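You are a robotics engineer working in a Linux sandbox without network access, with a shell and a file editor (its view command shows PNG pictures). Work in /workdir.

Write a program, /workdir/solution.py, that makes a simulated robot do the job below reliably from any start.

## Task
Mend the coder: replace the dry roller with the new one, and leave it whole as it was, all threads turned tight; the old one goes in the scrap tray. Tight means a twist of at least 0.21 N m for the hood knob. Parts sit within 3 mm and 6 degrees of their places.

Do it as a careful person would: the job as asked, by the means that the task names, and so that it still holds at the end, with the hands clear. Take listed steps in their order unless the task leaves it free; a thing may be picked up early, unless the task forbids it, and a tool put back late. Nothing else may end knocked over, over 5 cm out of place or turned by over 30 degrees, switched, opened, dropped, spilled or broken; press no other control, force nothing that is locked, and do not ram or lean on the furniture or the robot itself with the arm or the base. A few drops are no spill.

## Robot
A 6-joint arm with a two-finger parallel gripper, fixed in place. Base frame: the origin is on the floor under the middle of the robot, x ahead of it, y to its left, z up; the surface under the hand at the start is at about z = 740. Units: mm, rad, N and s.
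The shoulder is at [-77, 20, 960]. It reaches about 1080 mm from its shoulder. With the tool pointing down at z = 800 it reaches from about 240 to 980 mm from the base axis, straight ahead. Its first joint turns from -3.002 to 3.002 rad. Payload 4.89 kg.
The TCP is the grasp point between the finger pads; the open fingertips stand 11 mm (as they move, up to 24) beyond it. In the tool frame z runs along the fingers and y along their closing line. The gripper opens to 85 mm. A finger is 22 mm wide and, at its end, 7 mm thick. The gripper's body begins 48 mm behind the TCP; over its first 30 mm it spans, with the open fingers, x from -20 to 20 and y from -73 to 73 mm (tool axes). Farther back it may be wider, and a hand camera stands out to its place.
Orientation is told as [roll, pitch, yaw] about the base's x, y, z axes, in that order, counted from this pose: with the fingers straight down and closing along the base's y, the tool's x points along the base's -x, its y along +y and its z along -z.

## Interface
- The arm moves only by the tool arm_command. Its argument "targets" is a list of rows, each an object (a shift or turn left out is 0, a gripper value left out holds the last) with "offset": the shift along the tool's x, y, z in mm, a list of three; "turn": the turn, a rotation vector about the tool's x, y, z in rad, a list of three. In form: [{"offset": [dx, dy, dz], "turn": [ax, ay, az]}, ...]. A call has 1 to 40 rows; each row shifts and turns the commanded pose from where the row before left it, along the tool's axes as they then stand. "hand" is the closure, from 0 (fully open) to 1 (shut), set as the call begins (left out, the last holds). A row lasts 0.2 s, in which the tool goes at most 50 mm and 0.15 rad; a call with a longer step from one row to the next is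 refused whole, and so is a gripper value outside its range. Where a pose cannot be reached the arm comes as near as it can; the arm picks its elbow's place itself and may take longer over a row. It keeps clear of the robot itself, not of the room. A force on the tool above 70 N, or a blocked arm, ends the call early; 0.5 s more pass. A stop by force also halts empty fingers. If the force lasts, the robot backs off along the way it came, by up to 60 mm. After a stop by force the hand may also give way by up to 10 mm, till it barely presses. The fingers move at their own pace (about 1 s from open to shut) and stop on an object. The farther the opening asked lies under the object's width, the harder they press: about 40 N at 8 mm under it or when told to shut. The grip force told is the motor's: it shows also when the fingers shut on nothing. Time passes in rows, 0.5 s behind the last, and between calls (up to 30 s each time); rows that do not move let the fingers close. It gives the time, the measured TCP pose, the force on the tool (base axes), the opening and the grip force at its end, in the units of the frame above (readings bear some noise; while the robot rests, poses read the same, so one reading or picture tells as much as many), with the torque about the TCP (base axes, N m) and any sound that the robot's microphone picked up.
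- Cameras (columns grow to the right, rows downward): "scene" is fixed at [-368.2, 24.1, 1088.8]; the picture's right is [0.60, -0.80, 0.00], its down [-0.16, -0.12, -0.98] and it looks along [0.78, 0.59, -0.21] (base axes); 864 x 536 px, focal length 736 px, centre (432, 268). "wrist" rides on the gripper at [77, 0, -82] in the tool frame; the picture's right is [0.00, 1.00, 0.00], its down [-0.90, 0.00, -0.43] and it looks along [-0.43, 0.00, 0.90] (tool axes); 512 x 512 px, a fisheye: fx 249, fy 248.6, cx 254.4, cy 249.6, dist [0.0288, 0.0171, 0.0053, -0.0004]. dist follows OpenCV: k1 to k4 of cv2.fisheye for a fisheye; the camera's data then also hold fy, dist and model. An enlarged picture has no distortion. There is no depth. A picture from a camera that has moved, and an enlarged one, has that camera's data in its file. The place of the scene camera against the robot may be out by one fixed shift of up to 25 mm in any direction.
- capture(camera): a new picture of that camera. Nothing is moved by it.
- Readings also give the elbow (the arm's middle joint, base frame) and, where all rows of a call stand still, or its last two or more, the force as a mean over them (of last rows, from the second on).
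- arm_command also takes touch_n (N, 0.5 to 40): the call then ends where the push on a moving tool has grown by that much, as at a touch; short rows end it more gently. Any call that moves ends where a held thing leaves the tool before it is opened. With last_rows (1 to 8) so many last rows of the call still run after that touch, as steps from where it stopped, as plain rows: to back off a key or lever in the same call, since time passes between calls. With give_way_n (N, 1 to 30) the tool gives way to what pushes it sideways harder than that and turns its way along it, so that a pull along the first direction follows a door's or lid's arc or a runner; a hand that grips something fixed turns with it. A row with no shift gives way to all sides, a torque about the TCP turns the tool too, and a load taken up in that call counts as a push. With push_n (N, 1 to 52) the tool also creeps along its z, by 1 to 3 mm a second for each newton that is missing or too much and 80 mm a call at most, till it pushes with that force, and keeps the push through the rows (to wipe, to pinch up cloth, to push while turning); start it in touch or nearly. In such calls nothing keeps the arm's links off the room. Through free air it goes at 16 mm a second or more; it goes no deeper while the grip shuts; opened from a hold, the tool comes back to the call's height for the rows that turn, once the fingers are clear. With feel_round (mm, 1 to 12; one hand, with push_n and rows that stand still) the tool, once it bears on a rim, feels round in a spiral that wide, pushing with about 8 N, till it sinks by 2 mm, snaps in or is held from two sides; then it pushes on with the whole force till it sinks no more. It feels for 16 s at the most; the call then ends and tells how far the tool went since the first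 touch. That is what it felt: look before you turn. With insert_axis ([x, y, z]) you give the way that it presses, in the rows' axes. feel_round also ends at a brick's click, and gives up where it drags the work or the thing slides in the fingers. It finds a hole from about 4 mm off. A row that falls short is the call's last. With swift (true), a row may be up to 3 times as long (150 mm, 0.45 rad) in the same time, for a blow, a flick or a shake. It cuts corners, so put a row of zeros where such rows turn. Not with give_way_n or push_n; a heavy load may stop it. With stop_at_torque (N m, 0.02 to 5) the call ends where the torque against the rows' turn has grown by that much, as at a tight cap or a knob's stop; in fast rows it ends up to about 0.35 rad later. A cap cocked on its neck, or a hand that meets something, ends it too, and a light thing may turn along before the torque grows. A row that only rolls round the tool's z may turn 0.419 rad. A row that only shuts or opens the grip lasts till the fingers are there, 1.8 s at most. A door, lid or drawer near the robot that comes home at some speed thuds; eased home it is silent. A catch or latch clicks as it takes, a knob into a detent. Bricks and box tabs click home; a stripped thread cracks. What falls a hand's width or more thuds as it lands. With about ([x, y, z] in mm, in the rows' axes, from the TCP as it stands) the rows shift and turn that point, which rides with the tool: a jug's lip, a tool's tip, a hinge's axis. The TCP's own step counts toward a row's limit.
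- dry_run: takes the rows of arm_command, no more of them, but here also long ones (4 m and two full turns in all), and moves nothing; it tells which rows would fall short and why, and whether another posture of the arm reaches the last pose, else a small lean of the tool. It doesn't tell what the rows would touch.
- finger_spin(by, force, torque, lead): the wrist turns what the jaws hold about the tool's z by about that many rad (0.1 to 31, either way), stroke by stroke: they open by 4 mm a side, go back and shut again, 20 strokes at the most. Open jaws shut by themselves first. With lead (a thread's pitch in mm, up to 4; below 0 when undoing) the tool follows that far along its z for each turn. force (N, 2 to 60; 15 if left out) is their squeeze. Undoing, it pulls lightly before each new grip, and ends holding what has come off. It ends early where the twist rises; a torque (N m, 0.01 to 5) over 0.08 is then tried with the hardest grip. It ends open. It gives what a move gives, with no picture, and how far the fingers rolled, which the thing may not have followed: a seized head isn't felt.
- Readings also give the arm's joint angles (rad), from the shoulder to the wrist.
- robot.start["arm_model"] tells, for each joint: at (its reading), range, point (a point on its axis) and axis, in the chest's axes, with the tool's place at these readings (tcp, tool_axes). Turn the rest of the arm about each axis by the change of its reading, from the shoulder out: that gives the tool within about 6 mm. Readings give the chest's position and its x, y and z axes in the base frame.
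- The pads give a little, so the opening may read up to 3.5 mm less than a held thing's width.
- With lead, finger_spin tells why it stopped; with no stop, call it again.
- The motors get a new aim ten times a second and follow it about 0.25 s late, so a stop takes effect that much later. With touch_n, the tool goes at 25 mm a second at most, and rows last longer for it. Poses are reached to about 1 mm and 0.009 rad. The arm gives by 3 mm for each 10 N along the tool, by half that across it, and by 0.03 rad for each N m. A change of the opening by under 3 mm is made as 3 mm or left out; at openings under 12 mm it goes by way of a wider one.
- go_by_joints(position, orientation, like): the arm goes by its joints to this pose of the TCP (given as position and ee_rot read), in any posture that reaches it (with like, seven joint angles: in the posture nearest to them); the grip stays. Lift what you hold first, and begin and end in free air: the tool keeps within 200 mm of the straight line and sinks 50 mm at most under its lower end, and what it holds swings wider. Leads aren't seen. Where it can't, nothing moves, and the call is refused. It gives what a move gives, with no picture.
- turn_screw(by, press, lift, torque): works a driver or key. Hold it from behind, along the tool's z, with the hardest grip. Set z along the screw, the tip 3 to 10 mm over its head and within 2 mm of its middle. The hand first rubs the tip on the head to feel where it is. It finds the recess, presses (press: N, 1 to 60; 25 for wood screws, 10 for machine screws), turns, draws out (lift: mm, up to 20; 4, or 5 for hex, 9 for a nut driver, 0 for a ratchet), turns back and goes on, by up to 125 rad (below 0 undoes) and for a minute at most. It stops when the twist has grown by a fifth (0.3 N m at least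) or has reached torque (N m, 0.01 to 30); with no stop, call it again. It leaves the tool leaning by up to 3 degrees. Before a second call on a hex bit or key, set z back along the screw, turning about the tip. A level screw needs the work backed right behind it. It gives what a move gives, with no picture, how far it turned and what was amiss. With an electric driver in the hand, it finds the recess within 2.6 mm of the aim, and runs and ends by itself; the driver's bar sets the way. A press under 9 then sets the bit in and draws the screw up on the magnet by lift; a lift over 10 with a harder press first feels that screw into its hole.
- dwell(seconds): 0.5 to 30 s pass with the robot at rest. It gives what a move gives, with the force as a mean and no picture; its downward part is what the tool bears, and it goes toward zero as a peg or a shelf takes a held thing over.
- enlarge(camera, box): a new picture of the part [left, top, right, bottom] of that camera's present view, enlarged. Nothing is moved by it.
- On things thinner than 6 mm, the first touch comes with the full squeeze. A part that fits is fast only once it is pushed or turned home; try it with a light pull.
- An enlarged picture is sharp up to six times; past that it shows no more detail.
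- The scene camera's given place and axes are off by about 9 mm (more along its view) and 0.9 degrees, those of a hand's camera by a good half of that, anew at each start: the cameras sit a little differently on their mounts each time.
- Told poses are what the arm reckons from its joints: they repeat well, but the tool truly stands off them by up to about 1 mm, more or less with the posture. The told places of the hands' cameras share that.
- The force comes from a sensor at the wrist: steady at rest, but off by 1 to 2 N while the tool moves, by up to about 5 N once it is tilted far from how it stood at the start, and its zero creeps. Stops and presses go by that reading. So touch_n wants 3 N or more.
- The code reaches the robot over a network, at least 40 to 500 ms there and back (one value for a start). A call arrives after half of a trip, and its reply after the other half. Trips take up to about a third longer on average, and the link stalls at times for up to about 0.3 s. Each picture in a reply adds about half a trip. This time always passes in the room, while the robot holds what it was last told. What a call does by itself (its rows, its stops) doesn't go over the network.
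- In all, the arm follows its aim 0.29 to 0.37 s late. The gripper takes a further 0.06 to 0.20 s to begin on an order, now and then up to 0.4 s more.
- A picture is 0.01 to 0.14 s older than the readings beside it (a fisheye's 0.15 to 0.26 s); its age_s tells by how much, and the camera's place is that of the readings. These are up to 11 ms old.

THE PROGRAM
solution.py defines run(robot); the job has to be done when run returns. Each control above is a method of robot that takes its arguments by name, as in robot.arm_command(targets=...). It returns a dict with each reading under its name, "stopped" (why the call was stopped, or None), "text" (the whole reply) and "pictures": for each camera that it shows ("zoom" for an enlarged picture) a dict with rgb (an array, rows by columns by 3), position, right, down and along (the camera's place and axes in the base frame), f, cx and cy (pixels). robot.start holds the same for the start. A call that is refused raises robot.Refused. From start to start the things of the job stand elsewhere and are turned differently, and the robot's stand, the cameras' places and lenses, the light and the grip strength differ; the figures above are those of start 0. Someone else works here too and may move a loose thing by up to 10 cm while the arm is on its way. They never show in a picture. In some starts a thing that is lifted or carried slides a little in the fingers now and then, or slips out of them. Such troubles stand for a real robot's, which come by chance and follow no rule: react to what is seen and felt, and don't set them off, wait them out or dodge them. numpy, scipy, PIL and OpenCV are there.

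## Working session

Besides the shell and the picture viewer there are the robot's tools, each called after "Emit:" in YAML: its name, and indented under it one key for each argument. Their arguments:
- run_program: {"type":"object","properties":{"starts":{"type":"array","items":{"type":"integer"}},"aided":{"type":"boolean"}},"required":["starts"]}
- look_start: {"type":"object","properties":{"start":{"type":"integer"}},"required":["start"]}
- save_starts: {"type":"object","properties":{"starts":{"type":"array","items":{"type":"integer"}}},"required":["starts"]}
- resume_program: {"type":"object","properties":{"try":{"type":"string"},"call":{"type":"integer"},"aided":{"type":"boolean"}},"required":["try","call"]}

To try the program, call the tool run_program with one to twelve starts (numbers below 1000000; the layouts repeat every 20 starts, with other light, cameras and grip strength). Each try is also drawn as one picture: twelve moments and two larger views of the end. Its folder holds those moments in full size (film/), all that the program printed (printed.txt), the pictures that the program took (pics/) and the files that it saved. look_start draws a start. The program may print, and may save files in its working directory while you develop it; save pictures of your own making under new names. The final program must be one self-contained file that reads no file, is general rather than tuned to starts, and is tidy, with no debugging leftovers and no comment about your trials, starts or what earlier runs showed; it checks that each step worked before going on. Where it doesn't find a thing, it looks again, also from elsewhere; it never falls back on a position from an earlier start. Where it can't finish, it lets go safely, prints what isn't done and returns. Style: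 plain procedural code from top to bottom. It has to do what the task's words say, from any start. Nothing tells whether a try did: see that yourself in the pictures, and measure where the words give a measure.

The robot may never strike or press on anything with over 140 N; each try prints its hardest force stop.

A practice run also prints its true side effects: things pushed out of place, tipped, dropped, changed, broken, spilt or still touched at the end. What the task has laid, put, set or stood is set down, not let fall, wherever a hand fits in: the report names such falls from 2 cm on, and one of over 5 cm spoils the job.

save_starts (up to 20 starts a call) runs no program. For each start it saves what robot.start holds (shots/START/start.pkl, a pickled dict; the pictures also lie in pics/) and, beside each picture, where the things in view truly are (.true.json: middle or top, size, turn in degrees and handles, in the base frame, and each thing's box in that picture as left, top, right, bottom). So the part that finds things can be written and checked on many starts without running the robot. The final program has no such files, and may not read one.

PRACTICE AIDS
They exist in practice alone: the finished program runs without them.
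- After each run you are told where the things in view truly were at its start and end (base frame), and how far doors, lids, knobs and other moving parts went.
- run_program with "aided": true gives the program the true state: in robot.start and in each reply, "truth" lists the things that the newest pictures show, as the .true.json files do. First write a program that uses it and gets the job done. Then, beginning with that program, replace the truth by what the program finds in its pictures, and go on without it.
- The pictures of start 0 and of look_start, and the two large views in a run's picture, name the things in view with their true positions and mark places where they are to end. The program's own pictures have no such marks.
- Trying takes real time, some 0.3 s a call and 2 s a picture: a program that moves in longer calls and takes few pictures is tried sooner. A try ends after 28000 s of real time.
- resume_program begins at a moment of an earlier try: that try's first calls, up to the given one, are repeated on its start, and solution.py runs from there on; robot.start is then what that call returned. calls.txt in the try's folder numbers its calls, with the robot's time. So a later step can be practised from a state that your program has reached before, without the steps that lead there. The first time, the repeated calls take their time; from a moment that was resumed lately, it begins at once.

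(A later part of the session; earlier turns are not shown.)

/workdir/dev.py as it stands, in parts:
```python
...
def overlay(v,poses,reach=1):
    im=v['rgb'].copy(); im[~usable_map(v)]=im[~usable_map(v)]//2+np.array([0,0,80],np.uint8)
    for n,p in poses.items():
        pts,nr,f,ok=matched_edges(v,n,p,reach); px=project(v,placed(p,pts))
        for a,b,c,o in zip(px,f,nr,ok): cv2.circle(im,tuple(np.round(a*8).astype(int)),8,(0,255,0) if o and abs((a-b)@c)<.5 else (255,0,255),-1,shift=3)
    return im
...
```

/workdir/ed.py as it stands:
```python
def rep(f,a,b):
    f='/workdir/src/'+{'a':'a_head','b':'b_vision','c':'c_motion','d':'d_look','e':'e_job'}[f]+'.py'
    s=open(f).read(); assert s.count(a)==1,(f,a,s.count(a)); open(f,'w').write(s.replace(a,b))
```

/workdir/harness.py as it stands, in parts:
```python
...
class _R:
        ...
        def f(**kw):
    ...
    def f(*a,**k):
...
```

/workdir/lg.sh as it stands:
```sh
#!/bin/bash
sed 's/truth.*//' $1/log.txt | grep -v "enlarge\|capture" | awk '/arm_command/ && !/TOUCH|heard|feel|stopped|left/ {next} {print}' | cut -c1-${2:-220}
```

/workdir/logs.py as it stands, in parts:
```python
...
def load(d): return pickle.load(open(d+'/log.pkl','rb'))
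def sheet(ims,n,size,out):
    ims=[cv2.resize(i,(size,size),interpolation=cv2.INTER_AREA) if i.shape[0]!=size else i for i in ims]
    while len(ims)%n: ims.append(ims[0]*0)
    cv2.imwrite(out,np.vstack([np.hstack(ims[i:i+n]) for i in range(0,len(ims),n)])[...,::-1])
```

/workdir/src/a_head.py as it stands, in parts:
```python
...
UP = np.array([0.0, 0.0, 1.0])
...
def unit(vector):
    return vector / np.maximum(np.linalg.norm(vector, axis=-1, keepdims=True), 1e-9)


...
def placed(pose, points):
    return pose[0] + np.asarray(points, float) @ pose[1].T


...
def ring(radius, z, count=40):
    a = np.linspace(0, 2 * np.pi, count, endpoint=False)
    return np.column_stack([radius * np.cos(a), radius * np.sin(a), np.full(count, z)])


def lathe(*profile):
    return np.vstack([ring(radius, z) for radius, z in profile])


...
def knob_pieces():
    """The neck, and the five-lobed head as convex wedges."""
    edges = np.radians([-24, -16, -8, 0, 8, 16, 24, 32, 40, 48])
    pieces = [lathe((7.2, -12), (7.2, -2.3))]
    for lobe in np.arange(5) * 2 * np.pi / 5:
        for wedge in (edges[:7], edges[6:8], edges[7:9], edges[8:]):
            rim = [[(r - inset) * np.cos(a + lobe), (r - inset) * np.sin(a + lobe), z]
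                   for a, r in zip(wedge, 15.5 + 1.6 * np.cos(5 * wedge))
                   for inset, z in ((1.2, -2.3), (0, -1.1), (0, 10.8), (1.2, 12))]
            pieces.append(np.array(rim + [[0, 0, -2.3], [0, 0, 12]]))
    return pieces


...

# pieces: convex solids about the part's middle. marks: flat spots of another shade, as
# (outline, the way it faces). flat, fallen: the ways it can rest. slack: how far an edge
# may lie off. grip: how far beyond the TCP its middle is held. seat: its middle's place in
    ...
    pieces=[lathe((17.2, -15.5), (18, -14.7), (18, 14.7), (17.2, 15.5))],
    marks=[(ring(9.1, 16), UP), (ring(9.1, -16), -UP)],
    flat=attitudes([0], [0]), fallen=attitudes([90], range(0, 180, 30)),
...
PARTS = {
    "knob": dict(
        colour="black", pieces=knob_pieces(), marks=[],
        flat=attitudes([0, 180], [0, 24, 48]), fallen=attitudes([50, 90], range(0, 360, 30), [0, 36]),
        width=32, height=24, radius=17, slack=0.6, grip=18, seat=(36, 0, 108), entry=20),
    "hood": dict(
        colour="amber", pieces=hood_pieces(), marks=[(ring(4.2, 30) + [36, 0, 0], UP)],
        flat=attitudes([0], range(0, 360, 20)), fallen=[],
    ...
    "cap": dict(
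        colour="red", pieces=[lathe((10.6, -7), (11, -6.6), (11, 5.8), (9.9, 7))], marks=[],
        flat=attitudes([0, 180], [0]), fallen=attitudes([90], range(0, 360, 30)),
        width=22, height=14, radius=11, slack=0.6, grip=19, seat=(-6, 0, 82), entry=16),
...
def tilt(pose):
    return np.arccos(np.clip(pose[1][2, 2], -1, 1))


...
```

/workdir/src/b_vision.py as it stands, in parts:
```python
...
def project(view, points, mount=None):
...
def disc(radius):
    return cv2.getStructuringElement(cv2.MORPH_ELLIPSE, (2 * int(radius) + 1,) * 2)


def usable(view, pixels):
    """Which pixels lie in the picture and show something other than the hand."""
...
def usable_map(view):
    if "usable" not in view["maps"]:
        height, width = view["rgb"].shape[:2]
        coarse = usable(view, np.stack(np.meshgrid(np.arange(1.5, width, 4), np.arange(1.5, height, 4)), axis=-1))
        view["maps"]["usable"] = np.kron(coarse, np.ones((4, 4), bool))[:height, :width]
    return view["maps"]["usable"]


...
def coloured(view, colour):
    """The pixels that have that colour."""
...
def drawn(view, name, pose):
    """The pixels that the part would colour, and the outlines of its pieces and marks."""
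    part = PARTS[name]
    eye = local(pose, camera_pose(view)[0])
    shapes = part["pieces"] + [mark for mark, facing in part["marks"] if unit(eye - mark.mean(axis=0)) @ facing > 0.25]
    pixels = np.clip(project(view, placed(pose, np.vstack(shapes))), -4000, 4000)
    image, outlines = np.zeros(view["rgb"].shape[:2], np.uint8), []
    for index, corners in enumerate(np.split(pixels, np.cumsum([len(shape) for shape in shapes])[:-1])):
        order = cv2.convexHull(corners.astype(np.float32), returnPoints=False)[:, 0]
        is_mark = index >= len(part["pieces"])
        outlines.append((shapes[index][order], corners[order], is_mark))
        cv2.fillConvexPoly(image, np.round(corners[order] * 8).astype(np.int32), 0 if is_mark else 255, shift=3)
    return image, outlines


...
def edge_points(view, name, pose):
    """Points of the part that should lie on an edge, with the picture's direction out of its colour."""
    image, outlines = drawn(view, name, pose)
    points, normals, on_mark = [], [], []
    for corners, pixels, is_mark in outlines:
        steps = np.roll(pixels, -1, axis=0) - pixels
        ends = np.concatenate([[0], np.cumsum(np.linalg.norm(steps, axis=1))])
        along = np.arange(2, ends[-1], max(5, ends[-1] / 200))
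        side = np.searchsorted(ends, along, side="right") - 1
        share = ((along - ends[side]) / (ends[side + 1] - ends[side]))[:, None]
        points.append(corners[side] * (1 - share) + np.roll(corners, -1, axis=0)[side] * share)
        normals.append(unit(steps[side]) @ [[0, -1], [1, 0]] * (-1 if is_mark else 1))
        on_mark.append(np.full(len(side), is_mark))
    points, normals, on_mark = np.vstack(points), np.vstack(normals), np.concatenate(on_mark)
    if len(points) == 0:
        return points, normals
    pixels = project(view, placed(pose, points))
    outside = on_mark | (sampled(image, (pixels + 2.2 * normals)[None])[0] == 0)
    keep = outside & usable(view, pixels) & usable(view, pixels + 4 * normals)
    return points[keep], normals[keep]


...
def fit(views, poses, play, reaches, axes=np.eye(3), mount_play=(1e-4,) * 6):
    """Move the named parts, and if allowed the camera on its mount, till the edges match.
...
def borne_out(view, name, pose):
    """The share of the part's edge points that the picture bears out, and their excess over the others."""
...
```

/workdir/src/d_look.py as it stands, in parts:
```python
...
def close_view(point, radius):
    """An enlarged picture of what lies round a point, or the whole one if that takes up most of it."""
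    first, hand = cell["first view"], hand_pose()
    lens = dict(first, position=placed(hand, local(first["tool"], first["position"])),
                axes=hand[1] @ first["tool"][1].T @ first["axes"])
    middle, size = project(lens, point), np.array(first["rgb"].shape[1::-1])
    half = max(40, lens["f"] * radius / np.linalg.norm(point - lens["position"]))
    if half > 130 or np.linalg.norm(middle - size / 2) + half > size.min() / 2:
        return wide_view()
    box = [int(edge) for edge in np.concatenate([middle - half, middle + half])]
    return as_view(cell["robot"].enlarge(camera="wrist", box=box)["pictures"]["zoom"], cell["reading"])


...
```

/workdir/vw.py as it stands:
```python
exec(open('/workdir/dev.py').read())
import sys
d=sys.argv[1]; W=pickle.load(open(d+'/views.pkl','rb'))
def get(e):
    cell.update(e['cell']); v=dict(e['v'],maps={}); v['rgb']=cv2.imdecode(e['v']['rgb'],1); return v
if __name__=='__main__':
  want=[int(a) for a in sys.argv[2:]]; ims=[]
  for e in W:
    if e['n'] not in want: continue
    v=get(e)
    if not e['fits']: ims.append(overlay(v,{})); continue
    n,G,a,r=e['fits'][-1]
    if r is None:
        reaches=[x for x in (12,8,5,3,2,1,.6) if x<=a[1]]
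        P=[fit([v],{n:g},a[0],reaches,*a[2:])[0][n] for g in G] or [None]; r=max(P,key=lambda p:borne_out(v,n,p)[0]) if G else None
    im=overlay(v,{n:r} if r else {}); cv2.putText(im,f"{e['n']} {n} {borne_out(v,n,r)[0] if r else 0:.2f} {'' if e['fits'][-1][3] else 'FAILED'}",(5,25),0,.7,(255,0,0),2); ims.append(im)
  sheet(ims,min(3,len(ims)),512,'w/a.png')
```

```bash
cd /workdir && cat > drops.py <<'EOF'
import sys,re,glob,ast
TN={'knob':'hood knob','hood':'amber hoo','cap':'red retai','dry roller':'dry rolle','new roller':'new rolle'}
for d in sorted(glob.glob(sys.argv[1]+'_start*')):
    L=open(d+'/log.txt').read().split('\n')
    for i,l in enumerate(L):
        m=re.match(r'!! (?:lower_onto|seat|take|park|locate|put_on|scrap|take_off) the (.*) slipped',l)
        if m and not L[i-1].startswith('!! ') or m and 'DROPPED' in L[i-1]:
            n=m[1]; at=[x for x in L[:i] if ' t ' in x][-1]; at=re.search(r't [\d.]+ (\[.*?\])',at)[1]
            for k in L[i:]:
                if 'truth [' in k:
                    t=[x for x in ast.literal_eval(k.split('truth ')[1]) if x[0]==TN[n]]
                    if t: print(d[5:],'forced' if 'DROPPED' in L[i-1] else 'NATURAL',n,at,'->',t[0][1:],'call',k.split()[0]); break
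EOF
python drops.py runs/020; python drops.py runs/018; ./lg.sh runs/020_start1 | grep -B12 -A3 -m1 "stopped short"; grep -B4 -m1 "stopped short" runs/020_start1/log.txt | cut -c1-400; grep -B4 -m1 "stopped short" runs/020_start11/log.txt | cut -c1-400
```

```text
020_start1 forced cap [678.1, 209.5, 926.0] -> ([683.0, 243.0, 747.0], -30.0, 0) call 97
020_start1 forced dry roller [560.7, 365.7, 926.3] -> ([558.0, 165.0, 758.0], -49.0, 90) call 154
020_start11 forced knob [669.1, 75.4, 925.3] -> ([1072.0, -50.0, 756.0], 164.0, 90) call 47
020_start11 forced cap [665.6, 81.0, 926.3] -> ([680.0, 137.0, 747.0], 62.0, 0) call 119
020_start11 forced new roller [669.7, 189.0, 925.2] -> ([653.0, 142.0, 756.0], -163.0, 0) call 205
020_start13 forced knob [699.1, 248.2, 924.9] -> ([584.0, 190.0, 752.0], -61.0, 180) call 247
020_start14 forced dry roller [565.3, -307.6, 925.1] -> ([545.0, -369.0, 756.0], -63.0, 180) call 126
020_start14 forced new roller [671.2, -444.9, 925.1] -> ([746.0, -393.0, 758.0], 148.0, 90) call 190
020_start2 forced knob [573.7, -183.8, 925.6] -> ([554.0, -162.0, 752.0], -164.0, 180) call 47
020_start2 forced new roller [661.3, -286.8, 925.1] -> ([620.0, -285.0, 756.0], 172.0, 0) call 166
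020_start2 forced hood [719.9, -284.8, 925.2] -> ([425.0, -408.0, 768.0], -97.0, 90) call 249
020_start3 forced new roller [606.2, -390.0, 924.6] -> ([590.0, -405.0, 756.0], 44.0, 0) call 162
020_start3 forced cap [584.0, -351.9, 925.0] -> ([605.0, -359.0, 747.0], -56.0, 180) call 214
020_start3 forced hood [613.2, -470.5, 925.1] -> ([587.0, -528.0, 770.0], -13.0, 0) call 325
020_start4 forced cap [275.5, 520.8, 925.6] -> ([322.0, 536.0, 747.0], 114.0, 180) call 97
020_start4 forced new roller [490.9, 576.1, 925.5] -> ([508.0, 546.0, 756.0], -151.0, 0) call 166
020_start4 NATURAL cap [496.4, 480.4, 786.7] -> ([497.0, 469.0, 747.0], -121.0, 0) call 272
020_start5 forced hood [478.8, 553.2, 924.4] -> ([384.0, 601.0, 821.0], 100.0, 38) call 72
020_start6 forced cap [641.4, 143.4, 925.0] -> ([666.0, 155.0, 747.0], -4.0, 180) call 97
020_start6 forced dry roller [650.5, 415.5, 925.1] -> ([802.0, 427.0, 758.0], -163.0, 90) call 130
020_start8 forced hood [606.9, 634.0, 925.2] -> ([522.0, 636.0, 770.0], 91.0, 0) call 72
020_start8 forced new roller [452.0, 646.5, 925.3] -> ([460.0, 637.0, 756.0], 135.0, 0) call 191
020_start8 forced cap [395.7, 682.2, 925.7] -> ([407.0, 604.0, 747.0], 126.0, 180) call 238
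020_start9 forced new roller [709.8, -343.2, 924.7] -> ([727.0, -543.0, 756.0], 77.0, 180) call 163
018_start12 NATURAL hood [645.8, 568.8, 925.2] -> ([645.0, 567.0, 770.0], 89.0, 0) call 70
   choose_grip -> [0.72,-0.55]
   fit 170 dry roller 1 from [558.7 165.5 759.1][41.  87.6 -1.7] -> [559.1 165.  759.1][41.6 87.6 -1.7] 0.90 0.0s
   fit 172 dry roller 1 from [559.1 165.  759.1][41.6 87.6 -1.7] -> [559.2 165.  759.1][41.9 87.6 -1.7] 0.89 0.0s
   fit 174 dry roller 1 from [559.2 165.  759.1][41.9 87.6 -1.7] -> [559.2 165.1 759.1][41.6 87.6 -1.7] 0.88 0.0s
locate tray
   fit 180 tray 1 from [444.4 386.6 756. ][156.6  -0.   -0. ] -> [444.2 386.9 756. ][156.5   0.   -0. ] 0.88 0.0s
lower_onto [444.25 386.91 755.99] 4 1.16
   fit 182 dry roller 1 from [444.4 387.2 917.2][ 64.2 176.   -4. ] -> [444.3 385.3 918.3][ 60.2 176.3  -7.9] 1.00 0.0s
   hold True [ 2.1 -0.7 18.2] lean 60.8
   fit 184 dry roller 1 from [444.9 387.  786. ][ 64.1 176.3  -4. ] -> [444.6 387.4 786.2][ 57.7 175.9 -10.1] 0.72 0.0s
   hold True [ 2.1 -0.3 17.8] lean 61.2
      185 arm_command {'touch_n': 4} t 457.8 [451.0, 401.4, 770.7] [-0.005, 0.997, 1.156] F [-1.5, 1.8, 0.1] T [-0.15, -0.05, 0.15] w 35.6 j7 -0.25 ['stopped in row 4: TOUCH']
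!! lower_onto the arm stopped short (None)
!! scrap the arm stopped short (None)
   hold True [ 2.1 -0.3 17.8] lean 61.2
      185 arm_command {'touch_n': 4} t 457.8 [451.0, 401.4, 770.7] [-0.005, 0.997, 1.156] F [-1.5, 1.8, 0.1] T [-0.15, -0.05, 0.15] w 35.6 j7 -0.25 ['stopped in row 4: TOUCH']
      186 arm_command {'hand': 0.29} t 459.2 [451.0, 401.4, 770.7] [-0.005, 0.997, 1.156] F [-1.47, 1.56, -0.32] T [-0.11, -0.07, 0.15] w 60.3 j7 -0.25 
      187 arm_command {} t 461.1 [501.8, 519.1, 853.4] [-0.007, 0.995, 1.161] F [-1.0, 1.6, -1.0] T [-0.19, -0.01, 0.12] w 60.3 j7 -0.215 ['out of reach, approached as far as the arm can: row 4 (row 4: joint 3 at its end (1 is at the shoulder); short by 12.0 mm and 0.0 rad)']
!! lower_onto the arm stopped short (None)
   hold True [ 2.1 -0.1 23.3] lean 148.3
      259 arm_command {'touch_n': 4} t 515.3 [621.6, 131.7, 763.0] [0.002, 1.0, -0.785] F [1.1, -1.9, -0.2] T [0.18, 0.17, -0.12] w 22.0 j7 0.337 ['stopped in row 5: TOUCH']
      260 arm_command {'hand': 0.46} t 516.9 [621.6, 131.7, 763.1] [0.002, 1.0, -0.784] F [1.16, -1.52, -0.85] T [0.19, 0.18, -0.1] w 46.4 j7 0.337 
      261 arm_command {} t 519.1 [772.2, -19.7, 900.5] [0.002, 0.996, -0.786] F [1.0, -1.5, -1.5] T [0.24, 0.22, -0.13] w 46.4 j7 0.251 ['out of reach, approached as far as the arm can: row 6 (row 6: joint 3 at its end (1 is at the shoulder); short by 4.0 mm and 0.0 rad)']
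!! lower_onto the arm stopped short (None)
```

```bash
cd /workdir && cat > t14.py <<'EOF'
import sys,glob; sys.argv=['','runs/020_start6']
exec(open('vw.py').read().split("if __name__")[0])
ims=[]
for d,n,lo,hi in (('13','knob',247,300),('2','knob',47,60),('3','cap',214,290),('8','cap',238,260),('11','knob',47,60),('2','hood',249,262),('5','hood',72,80)):
    W=pickle.load(open('runs/020_start'+d+'/views.pkl','rb')); k=0; last=None
    for e in W:
        t=[t for t in e['truth'] or [] if t['name']==TN[n]]
        if not(lo<=e['n']<=hi) or not t or not e['fits'] or e['fits'][0][0]!=n: continue
        v=get(e); c=np.array(t[0]['centre']); px=project(v,c); r=int(v['f']*(PARTS[n]['radius']+12)/np.linalg.norm(c-v['position']))
        if not(20<px.min() and px.max()<492): continue
        key=(t[0]['tilt']//20,int(np.linalg.norm(c-v['position'])//45))
        if key==last: continue
        last=key
        im=cv2.resize(cv2.getRectSubPix(v['rgb'],(2*r,2*r),tuple(px)),(220,220),interpolation=cv2.INTER_CUBIC)
        im=(255*(im/255.)**.7).astype(np.uint8)
        cv2.putText(im,f"{d}:{e['n']} t{t[0]['tilt']} {np.linalg.norm(c-v['position']):.0f}",(3,14),0,.5,(0,0,255),1); ims.append(im)
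sheet(ims[:42],7,220,'w/a.png'); print(len(ims))
EOF
python t14.py
```

```text
35
```

View /workdir/w/a.png

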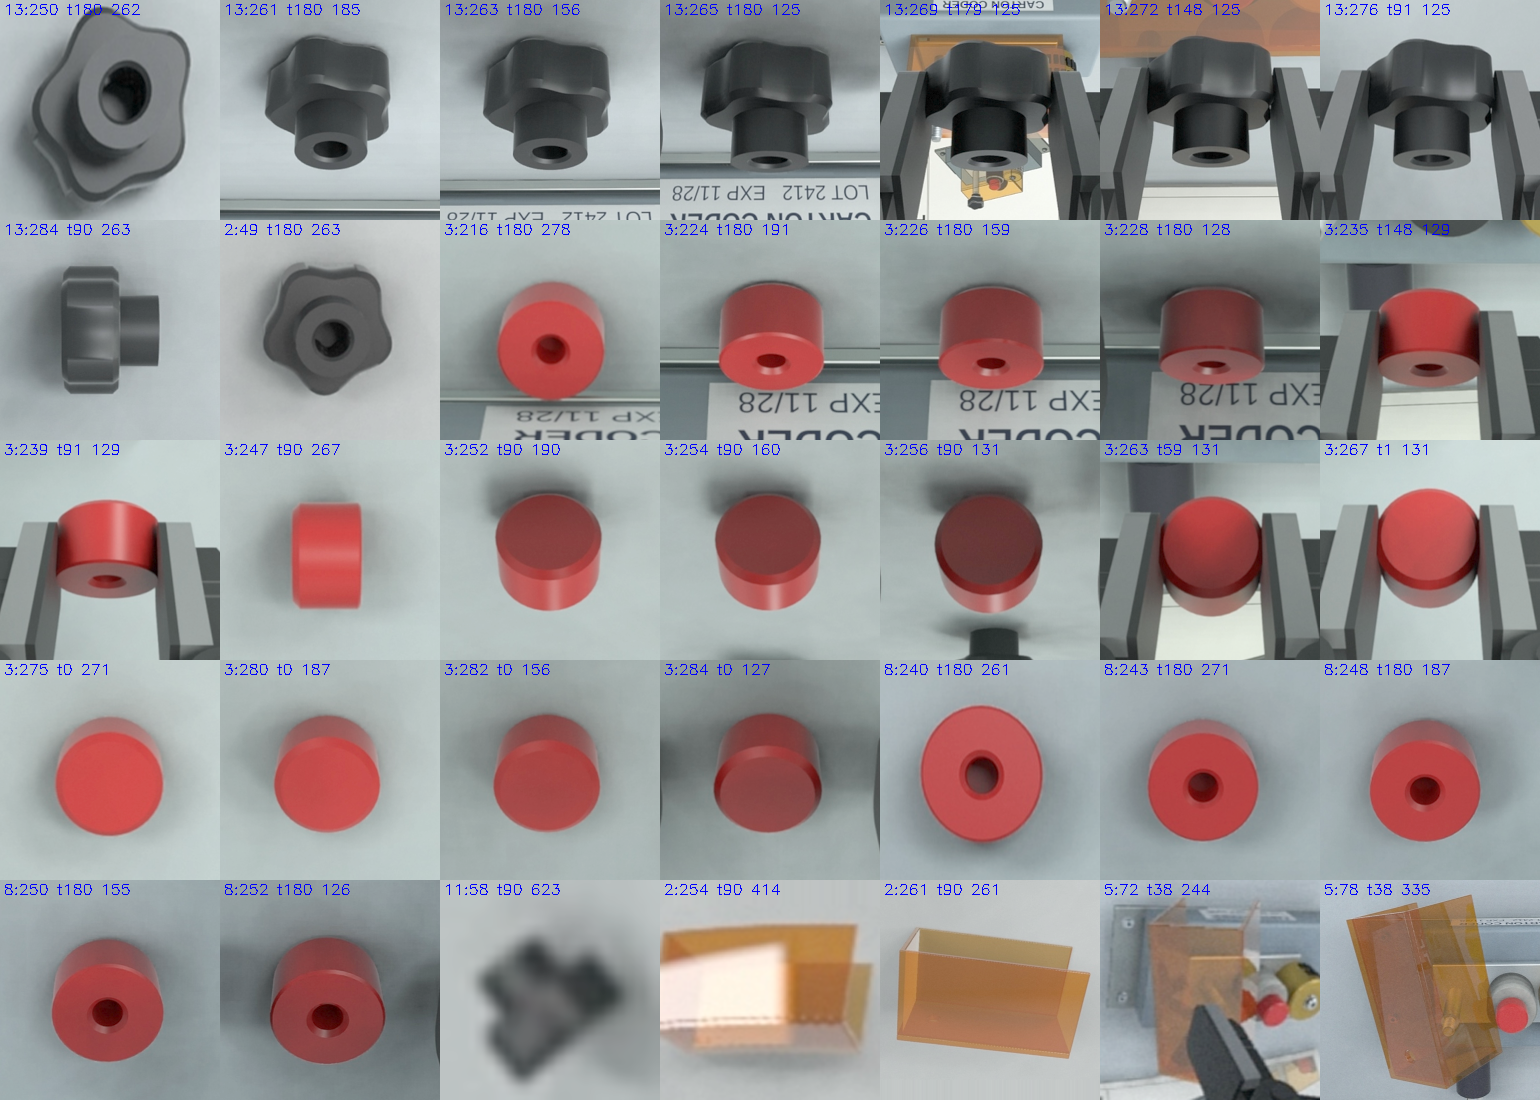

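```bash
cd /workdir && ./lg.sh runs/020_start4 170 | awk '/put_on cap/{f=1} f' | grep -v "^   fit.*None" | head -56; cat > t15.py <<'EOF'
import sys,glob; sys.argv=['','runs/020_start13']
exec(open('vw.py').read().split("if __name__")[0])
E={e['n']:e for e in W}; ims=[]
for r in (7.2,8,8.5,9):
    PARTS['knob']['pieces'][0]=lathe((r,-12),(r,-2.3)); out=[]
    for n in (261,263,265,269,272,276,284):
        e=E[n]; v=get(e); f=[f for f in e['fits'] if f[3]]
        g=f[-1][3] if f else e['fits'][0][1][0]
        p=fit([v],{'knob':g},(3,3,3,.1,.1,.1),(3,2,1,.6,.6))[0]['knob']; out.append(round(float(borne_out(v,'knob',p)[0]),2))
        if r==8.5: ims.append(overlay(v,{'knob':p})[100:412,100:412])
    print(r,out)
sheet(ims,4,380,'w/a.png')
EOF
python t15.py
```

```text
put_on cap
locate cap
   fit 201 cap 1 from [323.2 537.1 747.4][-115.9  180.  -115.2] -> [323.1 536.7 747.4][-108.6  180.  -107.9] 0.94 0.0s
take cap [323.1 536.7 747.4][-108.6  180.  -107.9]
   choose_grip -> [6.28,-0.55]
   fit 206 cap 1 from [323.1 536.7 747.4][-108.6  180.  -107.9] -> [324.8 535.9 747.4][-111.6  180.  -110.6] 1.00 0.0s
   fit 208 cap 1 from [324.8 535.9 747.4][-111.6  180.  -110.6] -> [325.3 535.7 747.4][-121.1  180.  -118.4] 1.00 0.0s
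   fit 210 cap 1 from [325.3 535.7 747.4][-121.1  180.  -118.4] -> [326.5 535.3 747.5][-81.3 180.  -78.3] 0.89 0.0s
seat cap
   fit 214 cap 27 from [232.  536.  916.8][ -0.4 162.8   2.6] -> [214.7 535.7 912.2][  1.4 166.9   5.7] 0.82 0.3s
   hold True [ 8.  -0.2  9.7] lean 161.8
!! seating_pose the cap needs a new grip
!! seat the cap needs a new grip
!! put_on the cap needs a new grip
park
   fit 217 cap 27 from [484.3 620.5 926.5][ -76.2  178.8 -162.1] -> [484.9 618.1 904.5][ -91.   148.6 -175.5] 0.96 0.3s
   hold True [ 2.3 -0.7 21.7] lean 148.7
lower_onto [497.6  479.4  740.32] 0 3.14
   fit 221 cap 1 from [497.7 479.6 915.4][  -0.2   91.3 -174.9] -> [498.6 479.4 915. ][  -0.6   91.6 -174.3] 0.95 0.0s
   hold True [ 2.4 -0.5 22.7] lean 149.0
   fit 223 cap 1 from [498.6 479.5 777. ][  -0.3   91.7 -174.3] -> [498.5 479.4 776.7][  -0.6   92.  -173.9] 0.91 0.0s
   hold True [ 2.2 -0.4 22.7] lean 149.2
      224 arm_command {'touch_n': 4} t 488.8 [478.1, 478.8, 764.2] [0.0, 0.997, 3.138] F [-1.1, -3.2, 2.1] T [0.21, 0.16, 0.38] w 22.0 j7 -2.546 ['stopped in row 5: TOUCH
put_on cap
locate cap
   fit 229 cap 1 from [498.3 479.2 753.7][  -0.2   92.1 -173.9] -> [496.5 478.3 753.7][  -0.7   92.1 -173.9] 1.00 0.0s
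take cap [496.5 478.3 753.7][  -0.7   92.1 -173.9]
   choose_grip -> [3.13,-0.55]
   fit 234 cap 1 from [496.5 478.3 753.7][  -0.7   92.1 -173.9] -> [497.7 478.1 753.6][  -1.7   92.1 -173.9] 1.00 0.0s
   fit 236 cap 1 from [497.7 478.1 753.6][  -1.7   92.1 -173.9] -> [496.6 478.4 752.1][  -1.5   91.2 -173.7] 0.99 0.0s
   fit 238 cap 1 from [496.6 478.4 752.1][  -1.5   91.2 -173.7] -> [496.3 478.4 752.2][  -1.4   91.2 -173.7] 0.83 0.1s
seat cap
   fit 242 cap 1 from [591.  476.5 908.4][  -0.7   91.2 -173.7] -> [591.2 476.3 908.7][  -1.7   91.2 -174.2] 1.00 0.0s
   hold True [-0.4  0.  20. ] lean 59.7
!! seating_pose the cap needs a new grip
!! seat the cap needs a new grip
!! put_on the cap needs a new grip
park
   fit 245 cap 1 from [485.3 620.5 905.8][ -90.5   60.  -173.8] -> [485.8 619.8 906. ][ -90.2   60.  -173.8] 0.81 0.0s
   hold True [ 0.3 -0.5 19.8] lean 59.7
lower_onto [494.5  480.1  740.32] 0 3.14
   fit 249 cap 1 from [494.5 480.  914.8][  -2.1    2.5 -172.5] -> [494.8 479.9 914.3][ -18.9    2.6 -156.1] 0.83 0.0s
   hold True [-0.  -0.5 20.4] lean 59.7
   fit 251 cap 1 from [494.7 480.5 776.1][  -1.6    2.4 -172.9] -> [495.  480.  776.3][ -30.1    2.8 -145.2] 0.87 0.0s
   hold True [ 0.3 -0.  20.5] lean 59.7
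      252 arm_command {'touch_n': 4} t 536.1 [477.7, 479.5, 763.8] [-0.002, 0.996, 3.14] F [-1.5, -2.5, 2.0] T [0.14, 0.13, 0.29] w 22.0 j7 -2.546 ['stopped in row 5: TOU
put_on cap
locate cap
   fit 257 cap 1 from [495.  479.5 747.3][-175.2   -0.    -0. ] -> [496.5 480.2 747.3][-176.    0.    0.] 0.94 0.0s
take cap [496.5 480.2 747.3][-176.    0.    0.]
   choose_grip -> [1.57,0]
   fit 262 cap 1 from [496.5 480.2 747.3][-176.    0.    0.] -> [495.9 480.3 747.4][-176.5   -0.     0. ] 0.97 0.0s
   fit 264 cap 1 from [495.9 480.3 747.4][-176.5   -0.     0. ] -> [496.3 480.1 747.4][-175.9   -0.     0. ] 0.99 0.0s
   fit 266 cap 1 from [496.3 480.1 747.4][-175.9   -0.     0. ] -> [496.4 480.2 747.5][-174.9   -0.     0. ] 0.95 0.0s
      268 arm_command {} t 561.0 [496.4, 480.4, 786.7] [-0.002, 0.004, 1.565] F [-0.21, -0.11, -1.01] T [-0.01, 0.02, -0.01] w 14.3 j7 -0.939 ['stopped in row 6: the held
!! take the cap slipped out of the fingers
7.2 [0.77, 0.65, 0.63, 0.75, 0.75, 0.7, 0.28]
8 [0.73, 0.65, 0.64, 0.75, 0.75, 0.71, 0.3]
8.5 [0.81, 0.83, 0.6, 0.76, 0.75, 0.72, 0.27]
9 [0.98, 0.87, 0.74, 0.76, 0.77, 0.73, 0.34]
```

View /workdir/w/a.png

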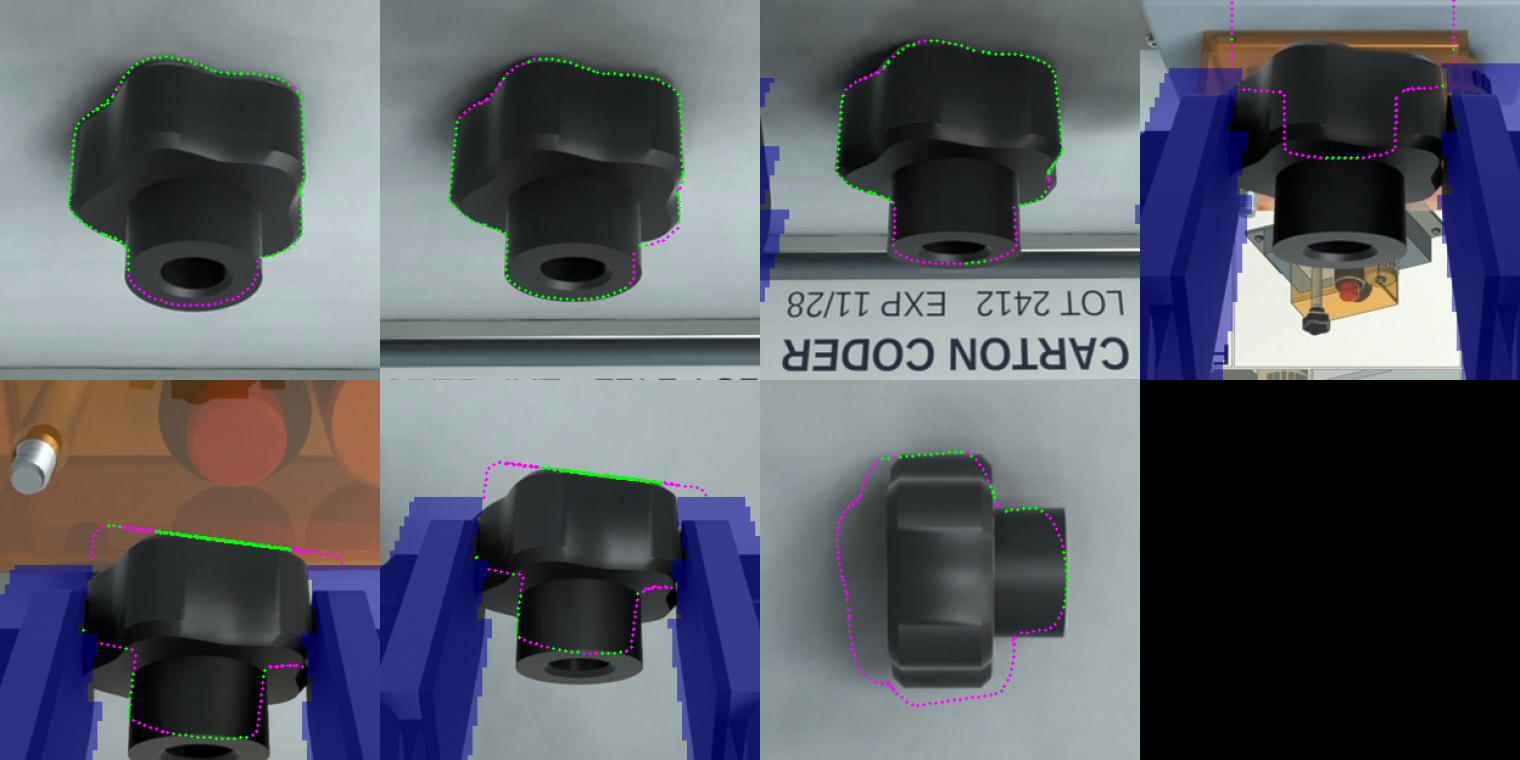

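```bash
cd /workdir && python - <<'EOF'
from ed import rep
rep('a','lathe((7.2, -12), (7.2, -2.3))','lathe((9, -12), (9, -2.3))')
rep('a','''# pieces: convex solids about the part's middle. marks: flat spots of another shade, as
# (outline, the way it faces).''','''# pieces: convex solids about the part's middle. marks: flat spots of another shade, as
# (outline, the way it faces, 1 if it has more of the part's colour or -1 if less).''')
rep('a','marks=[(ring(9.1, 16), UP), (ring(9.1, -16), -UP)]','marks=[(ring(9.1, 16), UP, -1), (ring(9.1, -16), -UP, -1)]')
rep('a','pieces=knob_pieces(), marks=[]','pieces=knob_pieces(), marks=[(ring(4.2, -11.6), -UP, 1)]')
rep('a','[(ring(4.2, 30) + [36, 0, 0], UP)]','[(ring(4.2, 30) + [36, 0, 0], UP, -1)]')
rep('a','(9.9, 7))], marks=[],','(9.9, 7))],\n        marks=[(ring(3.1, -6.4), -UP, -1)],')
rep('b','''    shapes = part["pieces"] + [mark for mark, facing in part["marks"] if unit(eye - mark.mean(axis=0)) @ facing > 0.25]
    pixels = np.clip(project(view, placed(pose, np.vstack(shapes))), -4000, 4000)
    image, outlines = np.zeros(view["rgb"].shape[:2], np.uint8), []
    for index, corners in enumerate(np.split(pixels, np.cumsum([len(shape) for shape in shapes])[:-1])):
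        order = cv2.convexHull(corners.astype(np.float32), returnPoints=False)[:, 0]
        is_mark = index >= len(part["pieces"])
        outlines.append((shapes[index][order], corners[order], is_mark))
        cv2.fillConvexPoly(image, np.round(corners[order] * 8).astype(np.int32), 0 if is_mark else 255, shift=3)
    return image, outlines
''','''    shapes, senses = zip(*[(piece, 0) for piece in part["pieces"]],
                         *[(mark, sense) for mark, facing, sense in part["marks"] if unit(eye - mark.mean(axis=0)) @ facing > 0.25])
    pixels = np.clip(project(view, placed(pose, np.vstack(shapes))), -4000, 4000)
    image, outlines = np.zeros(view["rgb"].shape[:2], np.uint8), []
    for shape, sense, corners in zip(shapes, senses, np.split(pixels, np.cumsum([len(shape) for shape in shapes]))):
        order = cv2.convexHull(corners.astype(np.float32), returnPoints=False)[:, 0]
        outlines.append((shape[order], corners[order], sense))
        cv2.fillConvexPoly(image, np.round(corners[order] * 8).astype(np.int32), 0 if sense < 0 else 255, shift=3)
    return image, outlines
''')
rep('b','for corners, pixels, is_mark in outlines:','for corners, pixels, sense in outlines:')
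rep('b','* (-1 if is_mark else 1))','* (sense or 1))')
rep('b','np.full(len(side), is_mark)','np.full(len(side), sense != 0)')
rep('b','''    keep = outside & usable(view, pixels) & usable(view, pixels + 4 * normals)
''','''    keep = np.flatnonzero(outside & usable(view, pixels) & usable(view, pixels + 4 * normals))
    keep = keep[np.unique(pixels[keep] // 4, axis=0, return_index=True)[1]]
''')
EOF
cat > t16.py <<'EOF'
import sys,glob; sys.argv=['','runs/020_start13']
exec(open('vw.py').read().split("if __name__")[0])
rows=[]
for d in sorted(glob.glob('runs/020_*')):
    for e in pickle.load(open(d+'/views.pkl','rb')):
        if not e['cell'].get('coder'): continue
        for n,G,a,r in e['fits']:
            t=[t for t in e['truth'] or [] if t['name']==TN[n] and 'centre' in t]
            if not r or not t: continue
            v=get(e); t=t[0]
            tl=np.degrees(tilt(r)); dt=abs(tl-t['tilt']) 
            if 'roller' in n: dt=min(dt,abs(180-tl-t['tilt']))
            im=drawn(v,n,r)[0]>0; U=usable_map(v); C=coloured(v,PARTS[n]['colour']); k=v['f']/np.linalg.norm(r[0]-v['position'])
            halo=(cv2.dilate(im.astype(np.uint8),disc(3*k))>0)&~(cv2.dilate(im.astype(np.uint8),disc(1*k+1))>0)&U
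            rows.append((d[9:],e['n'],n,e['cell']['held']==n,np.linalg.norm(r[0]-t['centre']),dt,borne_out(v,n,r)[0],(C&im).sum()/max(1,(im&U).sum()),(C&halo).sum()/max(1,halo.sum()),t['tilt']))
pickle.dump(rows,open('w/rows.pkl','wb'))
for n in PARTS:
  for held in (False,True):
    for good in (True,False):
        R=np.array([r[6:9] for r in rows if r[2]==n and r[3]==held and (r[4]<4 and r[5]<8)==good])
        if len(R): print(n,'held' if held else 'free','good' if good else 'BAD ',len(R),'share',np.percentile(R[:,0],[0,5,50,95]),'in',np.percentile(R[:,1],[0,5,50,95]),'halo',np.percentile(R[:,2],[5,50,95,100]))
EOF
python t16.py
```

```text
knob free good 68 share [0.67 0.77 0.98 1.  ] in [0.92 0.93 0.96 0.99] halo [0.   0.14 0.25 0.47]
knob free BAD  10 share [0.   0.   0.48 0.68] in [0.38 0.47 0.64 0.86] halo [0.02 0.11 0.19 0.24]
knob held good 34 share [0.78 0.82 0.94 1.  ] in [0.95 0.96 0.98 0.99] halo [0.02 0.07 0.28 0.29]
knob held BAD  7 share [0.4  0.4  0.46 0.74] in [0.51 0.62 0.92 0.96] halo [0.03 0.39 0.44 0.45]
hood free good 77 share [0.64 0.76 0.84 0.93] in [0.71 0.71 0.94 0.97] halo [0.   0.04 0.1  0.11]
hood free BAD  48 share [0.39 0.41 0.66 0.82] in [0.67 0.68 0.84 0.92] halo [0.04 0.06 0.25 0.31]
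hood held good 44 share [0.72 0.74 0.89 0.92] in [0.9  0.91 0.92 0.94] halo [0.03 0.04 0.05 0.05]
hood held BAD  47 share [0.59 0.61 0.69 0.78] in [0.78 0.79 0.84 0.87] halo [0.05 0.1  0.11 0.11]
cap free good 104 share [0.77 0.93 0.98 1.  ] in [0.86 0.92 0.97 0.99] halo [0.   0.   0.07 0.08]
cap free BAD  36 share [0.64 0.74 0.96 1.  ] in [0.9  0.91 0.96 0.97] halo [0.   0.   0.08 0.1 ]
cap held good 57 share [0.7  0.7  0.92 0.98] in [0.42 0.73 0.94 0.96] halo [0.   0.   0.01 0.01]
cap held BAD  84 share [0.59 0.74 0.93 0.98] in [0.69 0.83 0.97 0.98] halo [0.   0.   0.   0.06]
dry roller free good 63 share [0.48 0.74 0.84 0.99] in [0.67 0.71 0.84 0.97] halo [0.   0.01 0.11 0.17]
dry roller free BAD  1 share [0.67 0.67 0.67 0.67] in [0.97 0.97 0.97 0.97] halo [0.2 0.2 0.2 0.2]
dry roller held good 20 share [0.62 0.79 0.9  0.99] in [0.73 0.84 0.94 0.98] halo [0.   0.01 0.02 0.03]
new roller free good 101 share [0.61 0.78 0.98 1.  ] in [0.9  0.92 0.97 0.99] halo [0.   0.01 0.53 0.68]
new roller free BAD  1 share [0.77 0.77 0.77 0.77] in [0.94 0.94 0.94 0.94] halo [0.34 0.34 0.34 0.34]
new roller held good 28 share [0.84 0.9  0.95 0.98] in [0.97 0.97 0.98 0.99] halo [0.01 0.04 0.09 0.15]
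tray free good 38 share [0.84 0.87 1.   1.  ] in [0.75 0.84 0.92 0.96] halo [0. 0. 0. 0.]
tray free BAD  12 share [0.52 0.53 0.76 0.94] in [0.82 0.82 0.92 0.92] halo [0.   0.   0.2  0.21]
```

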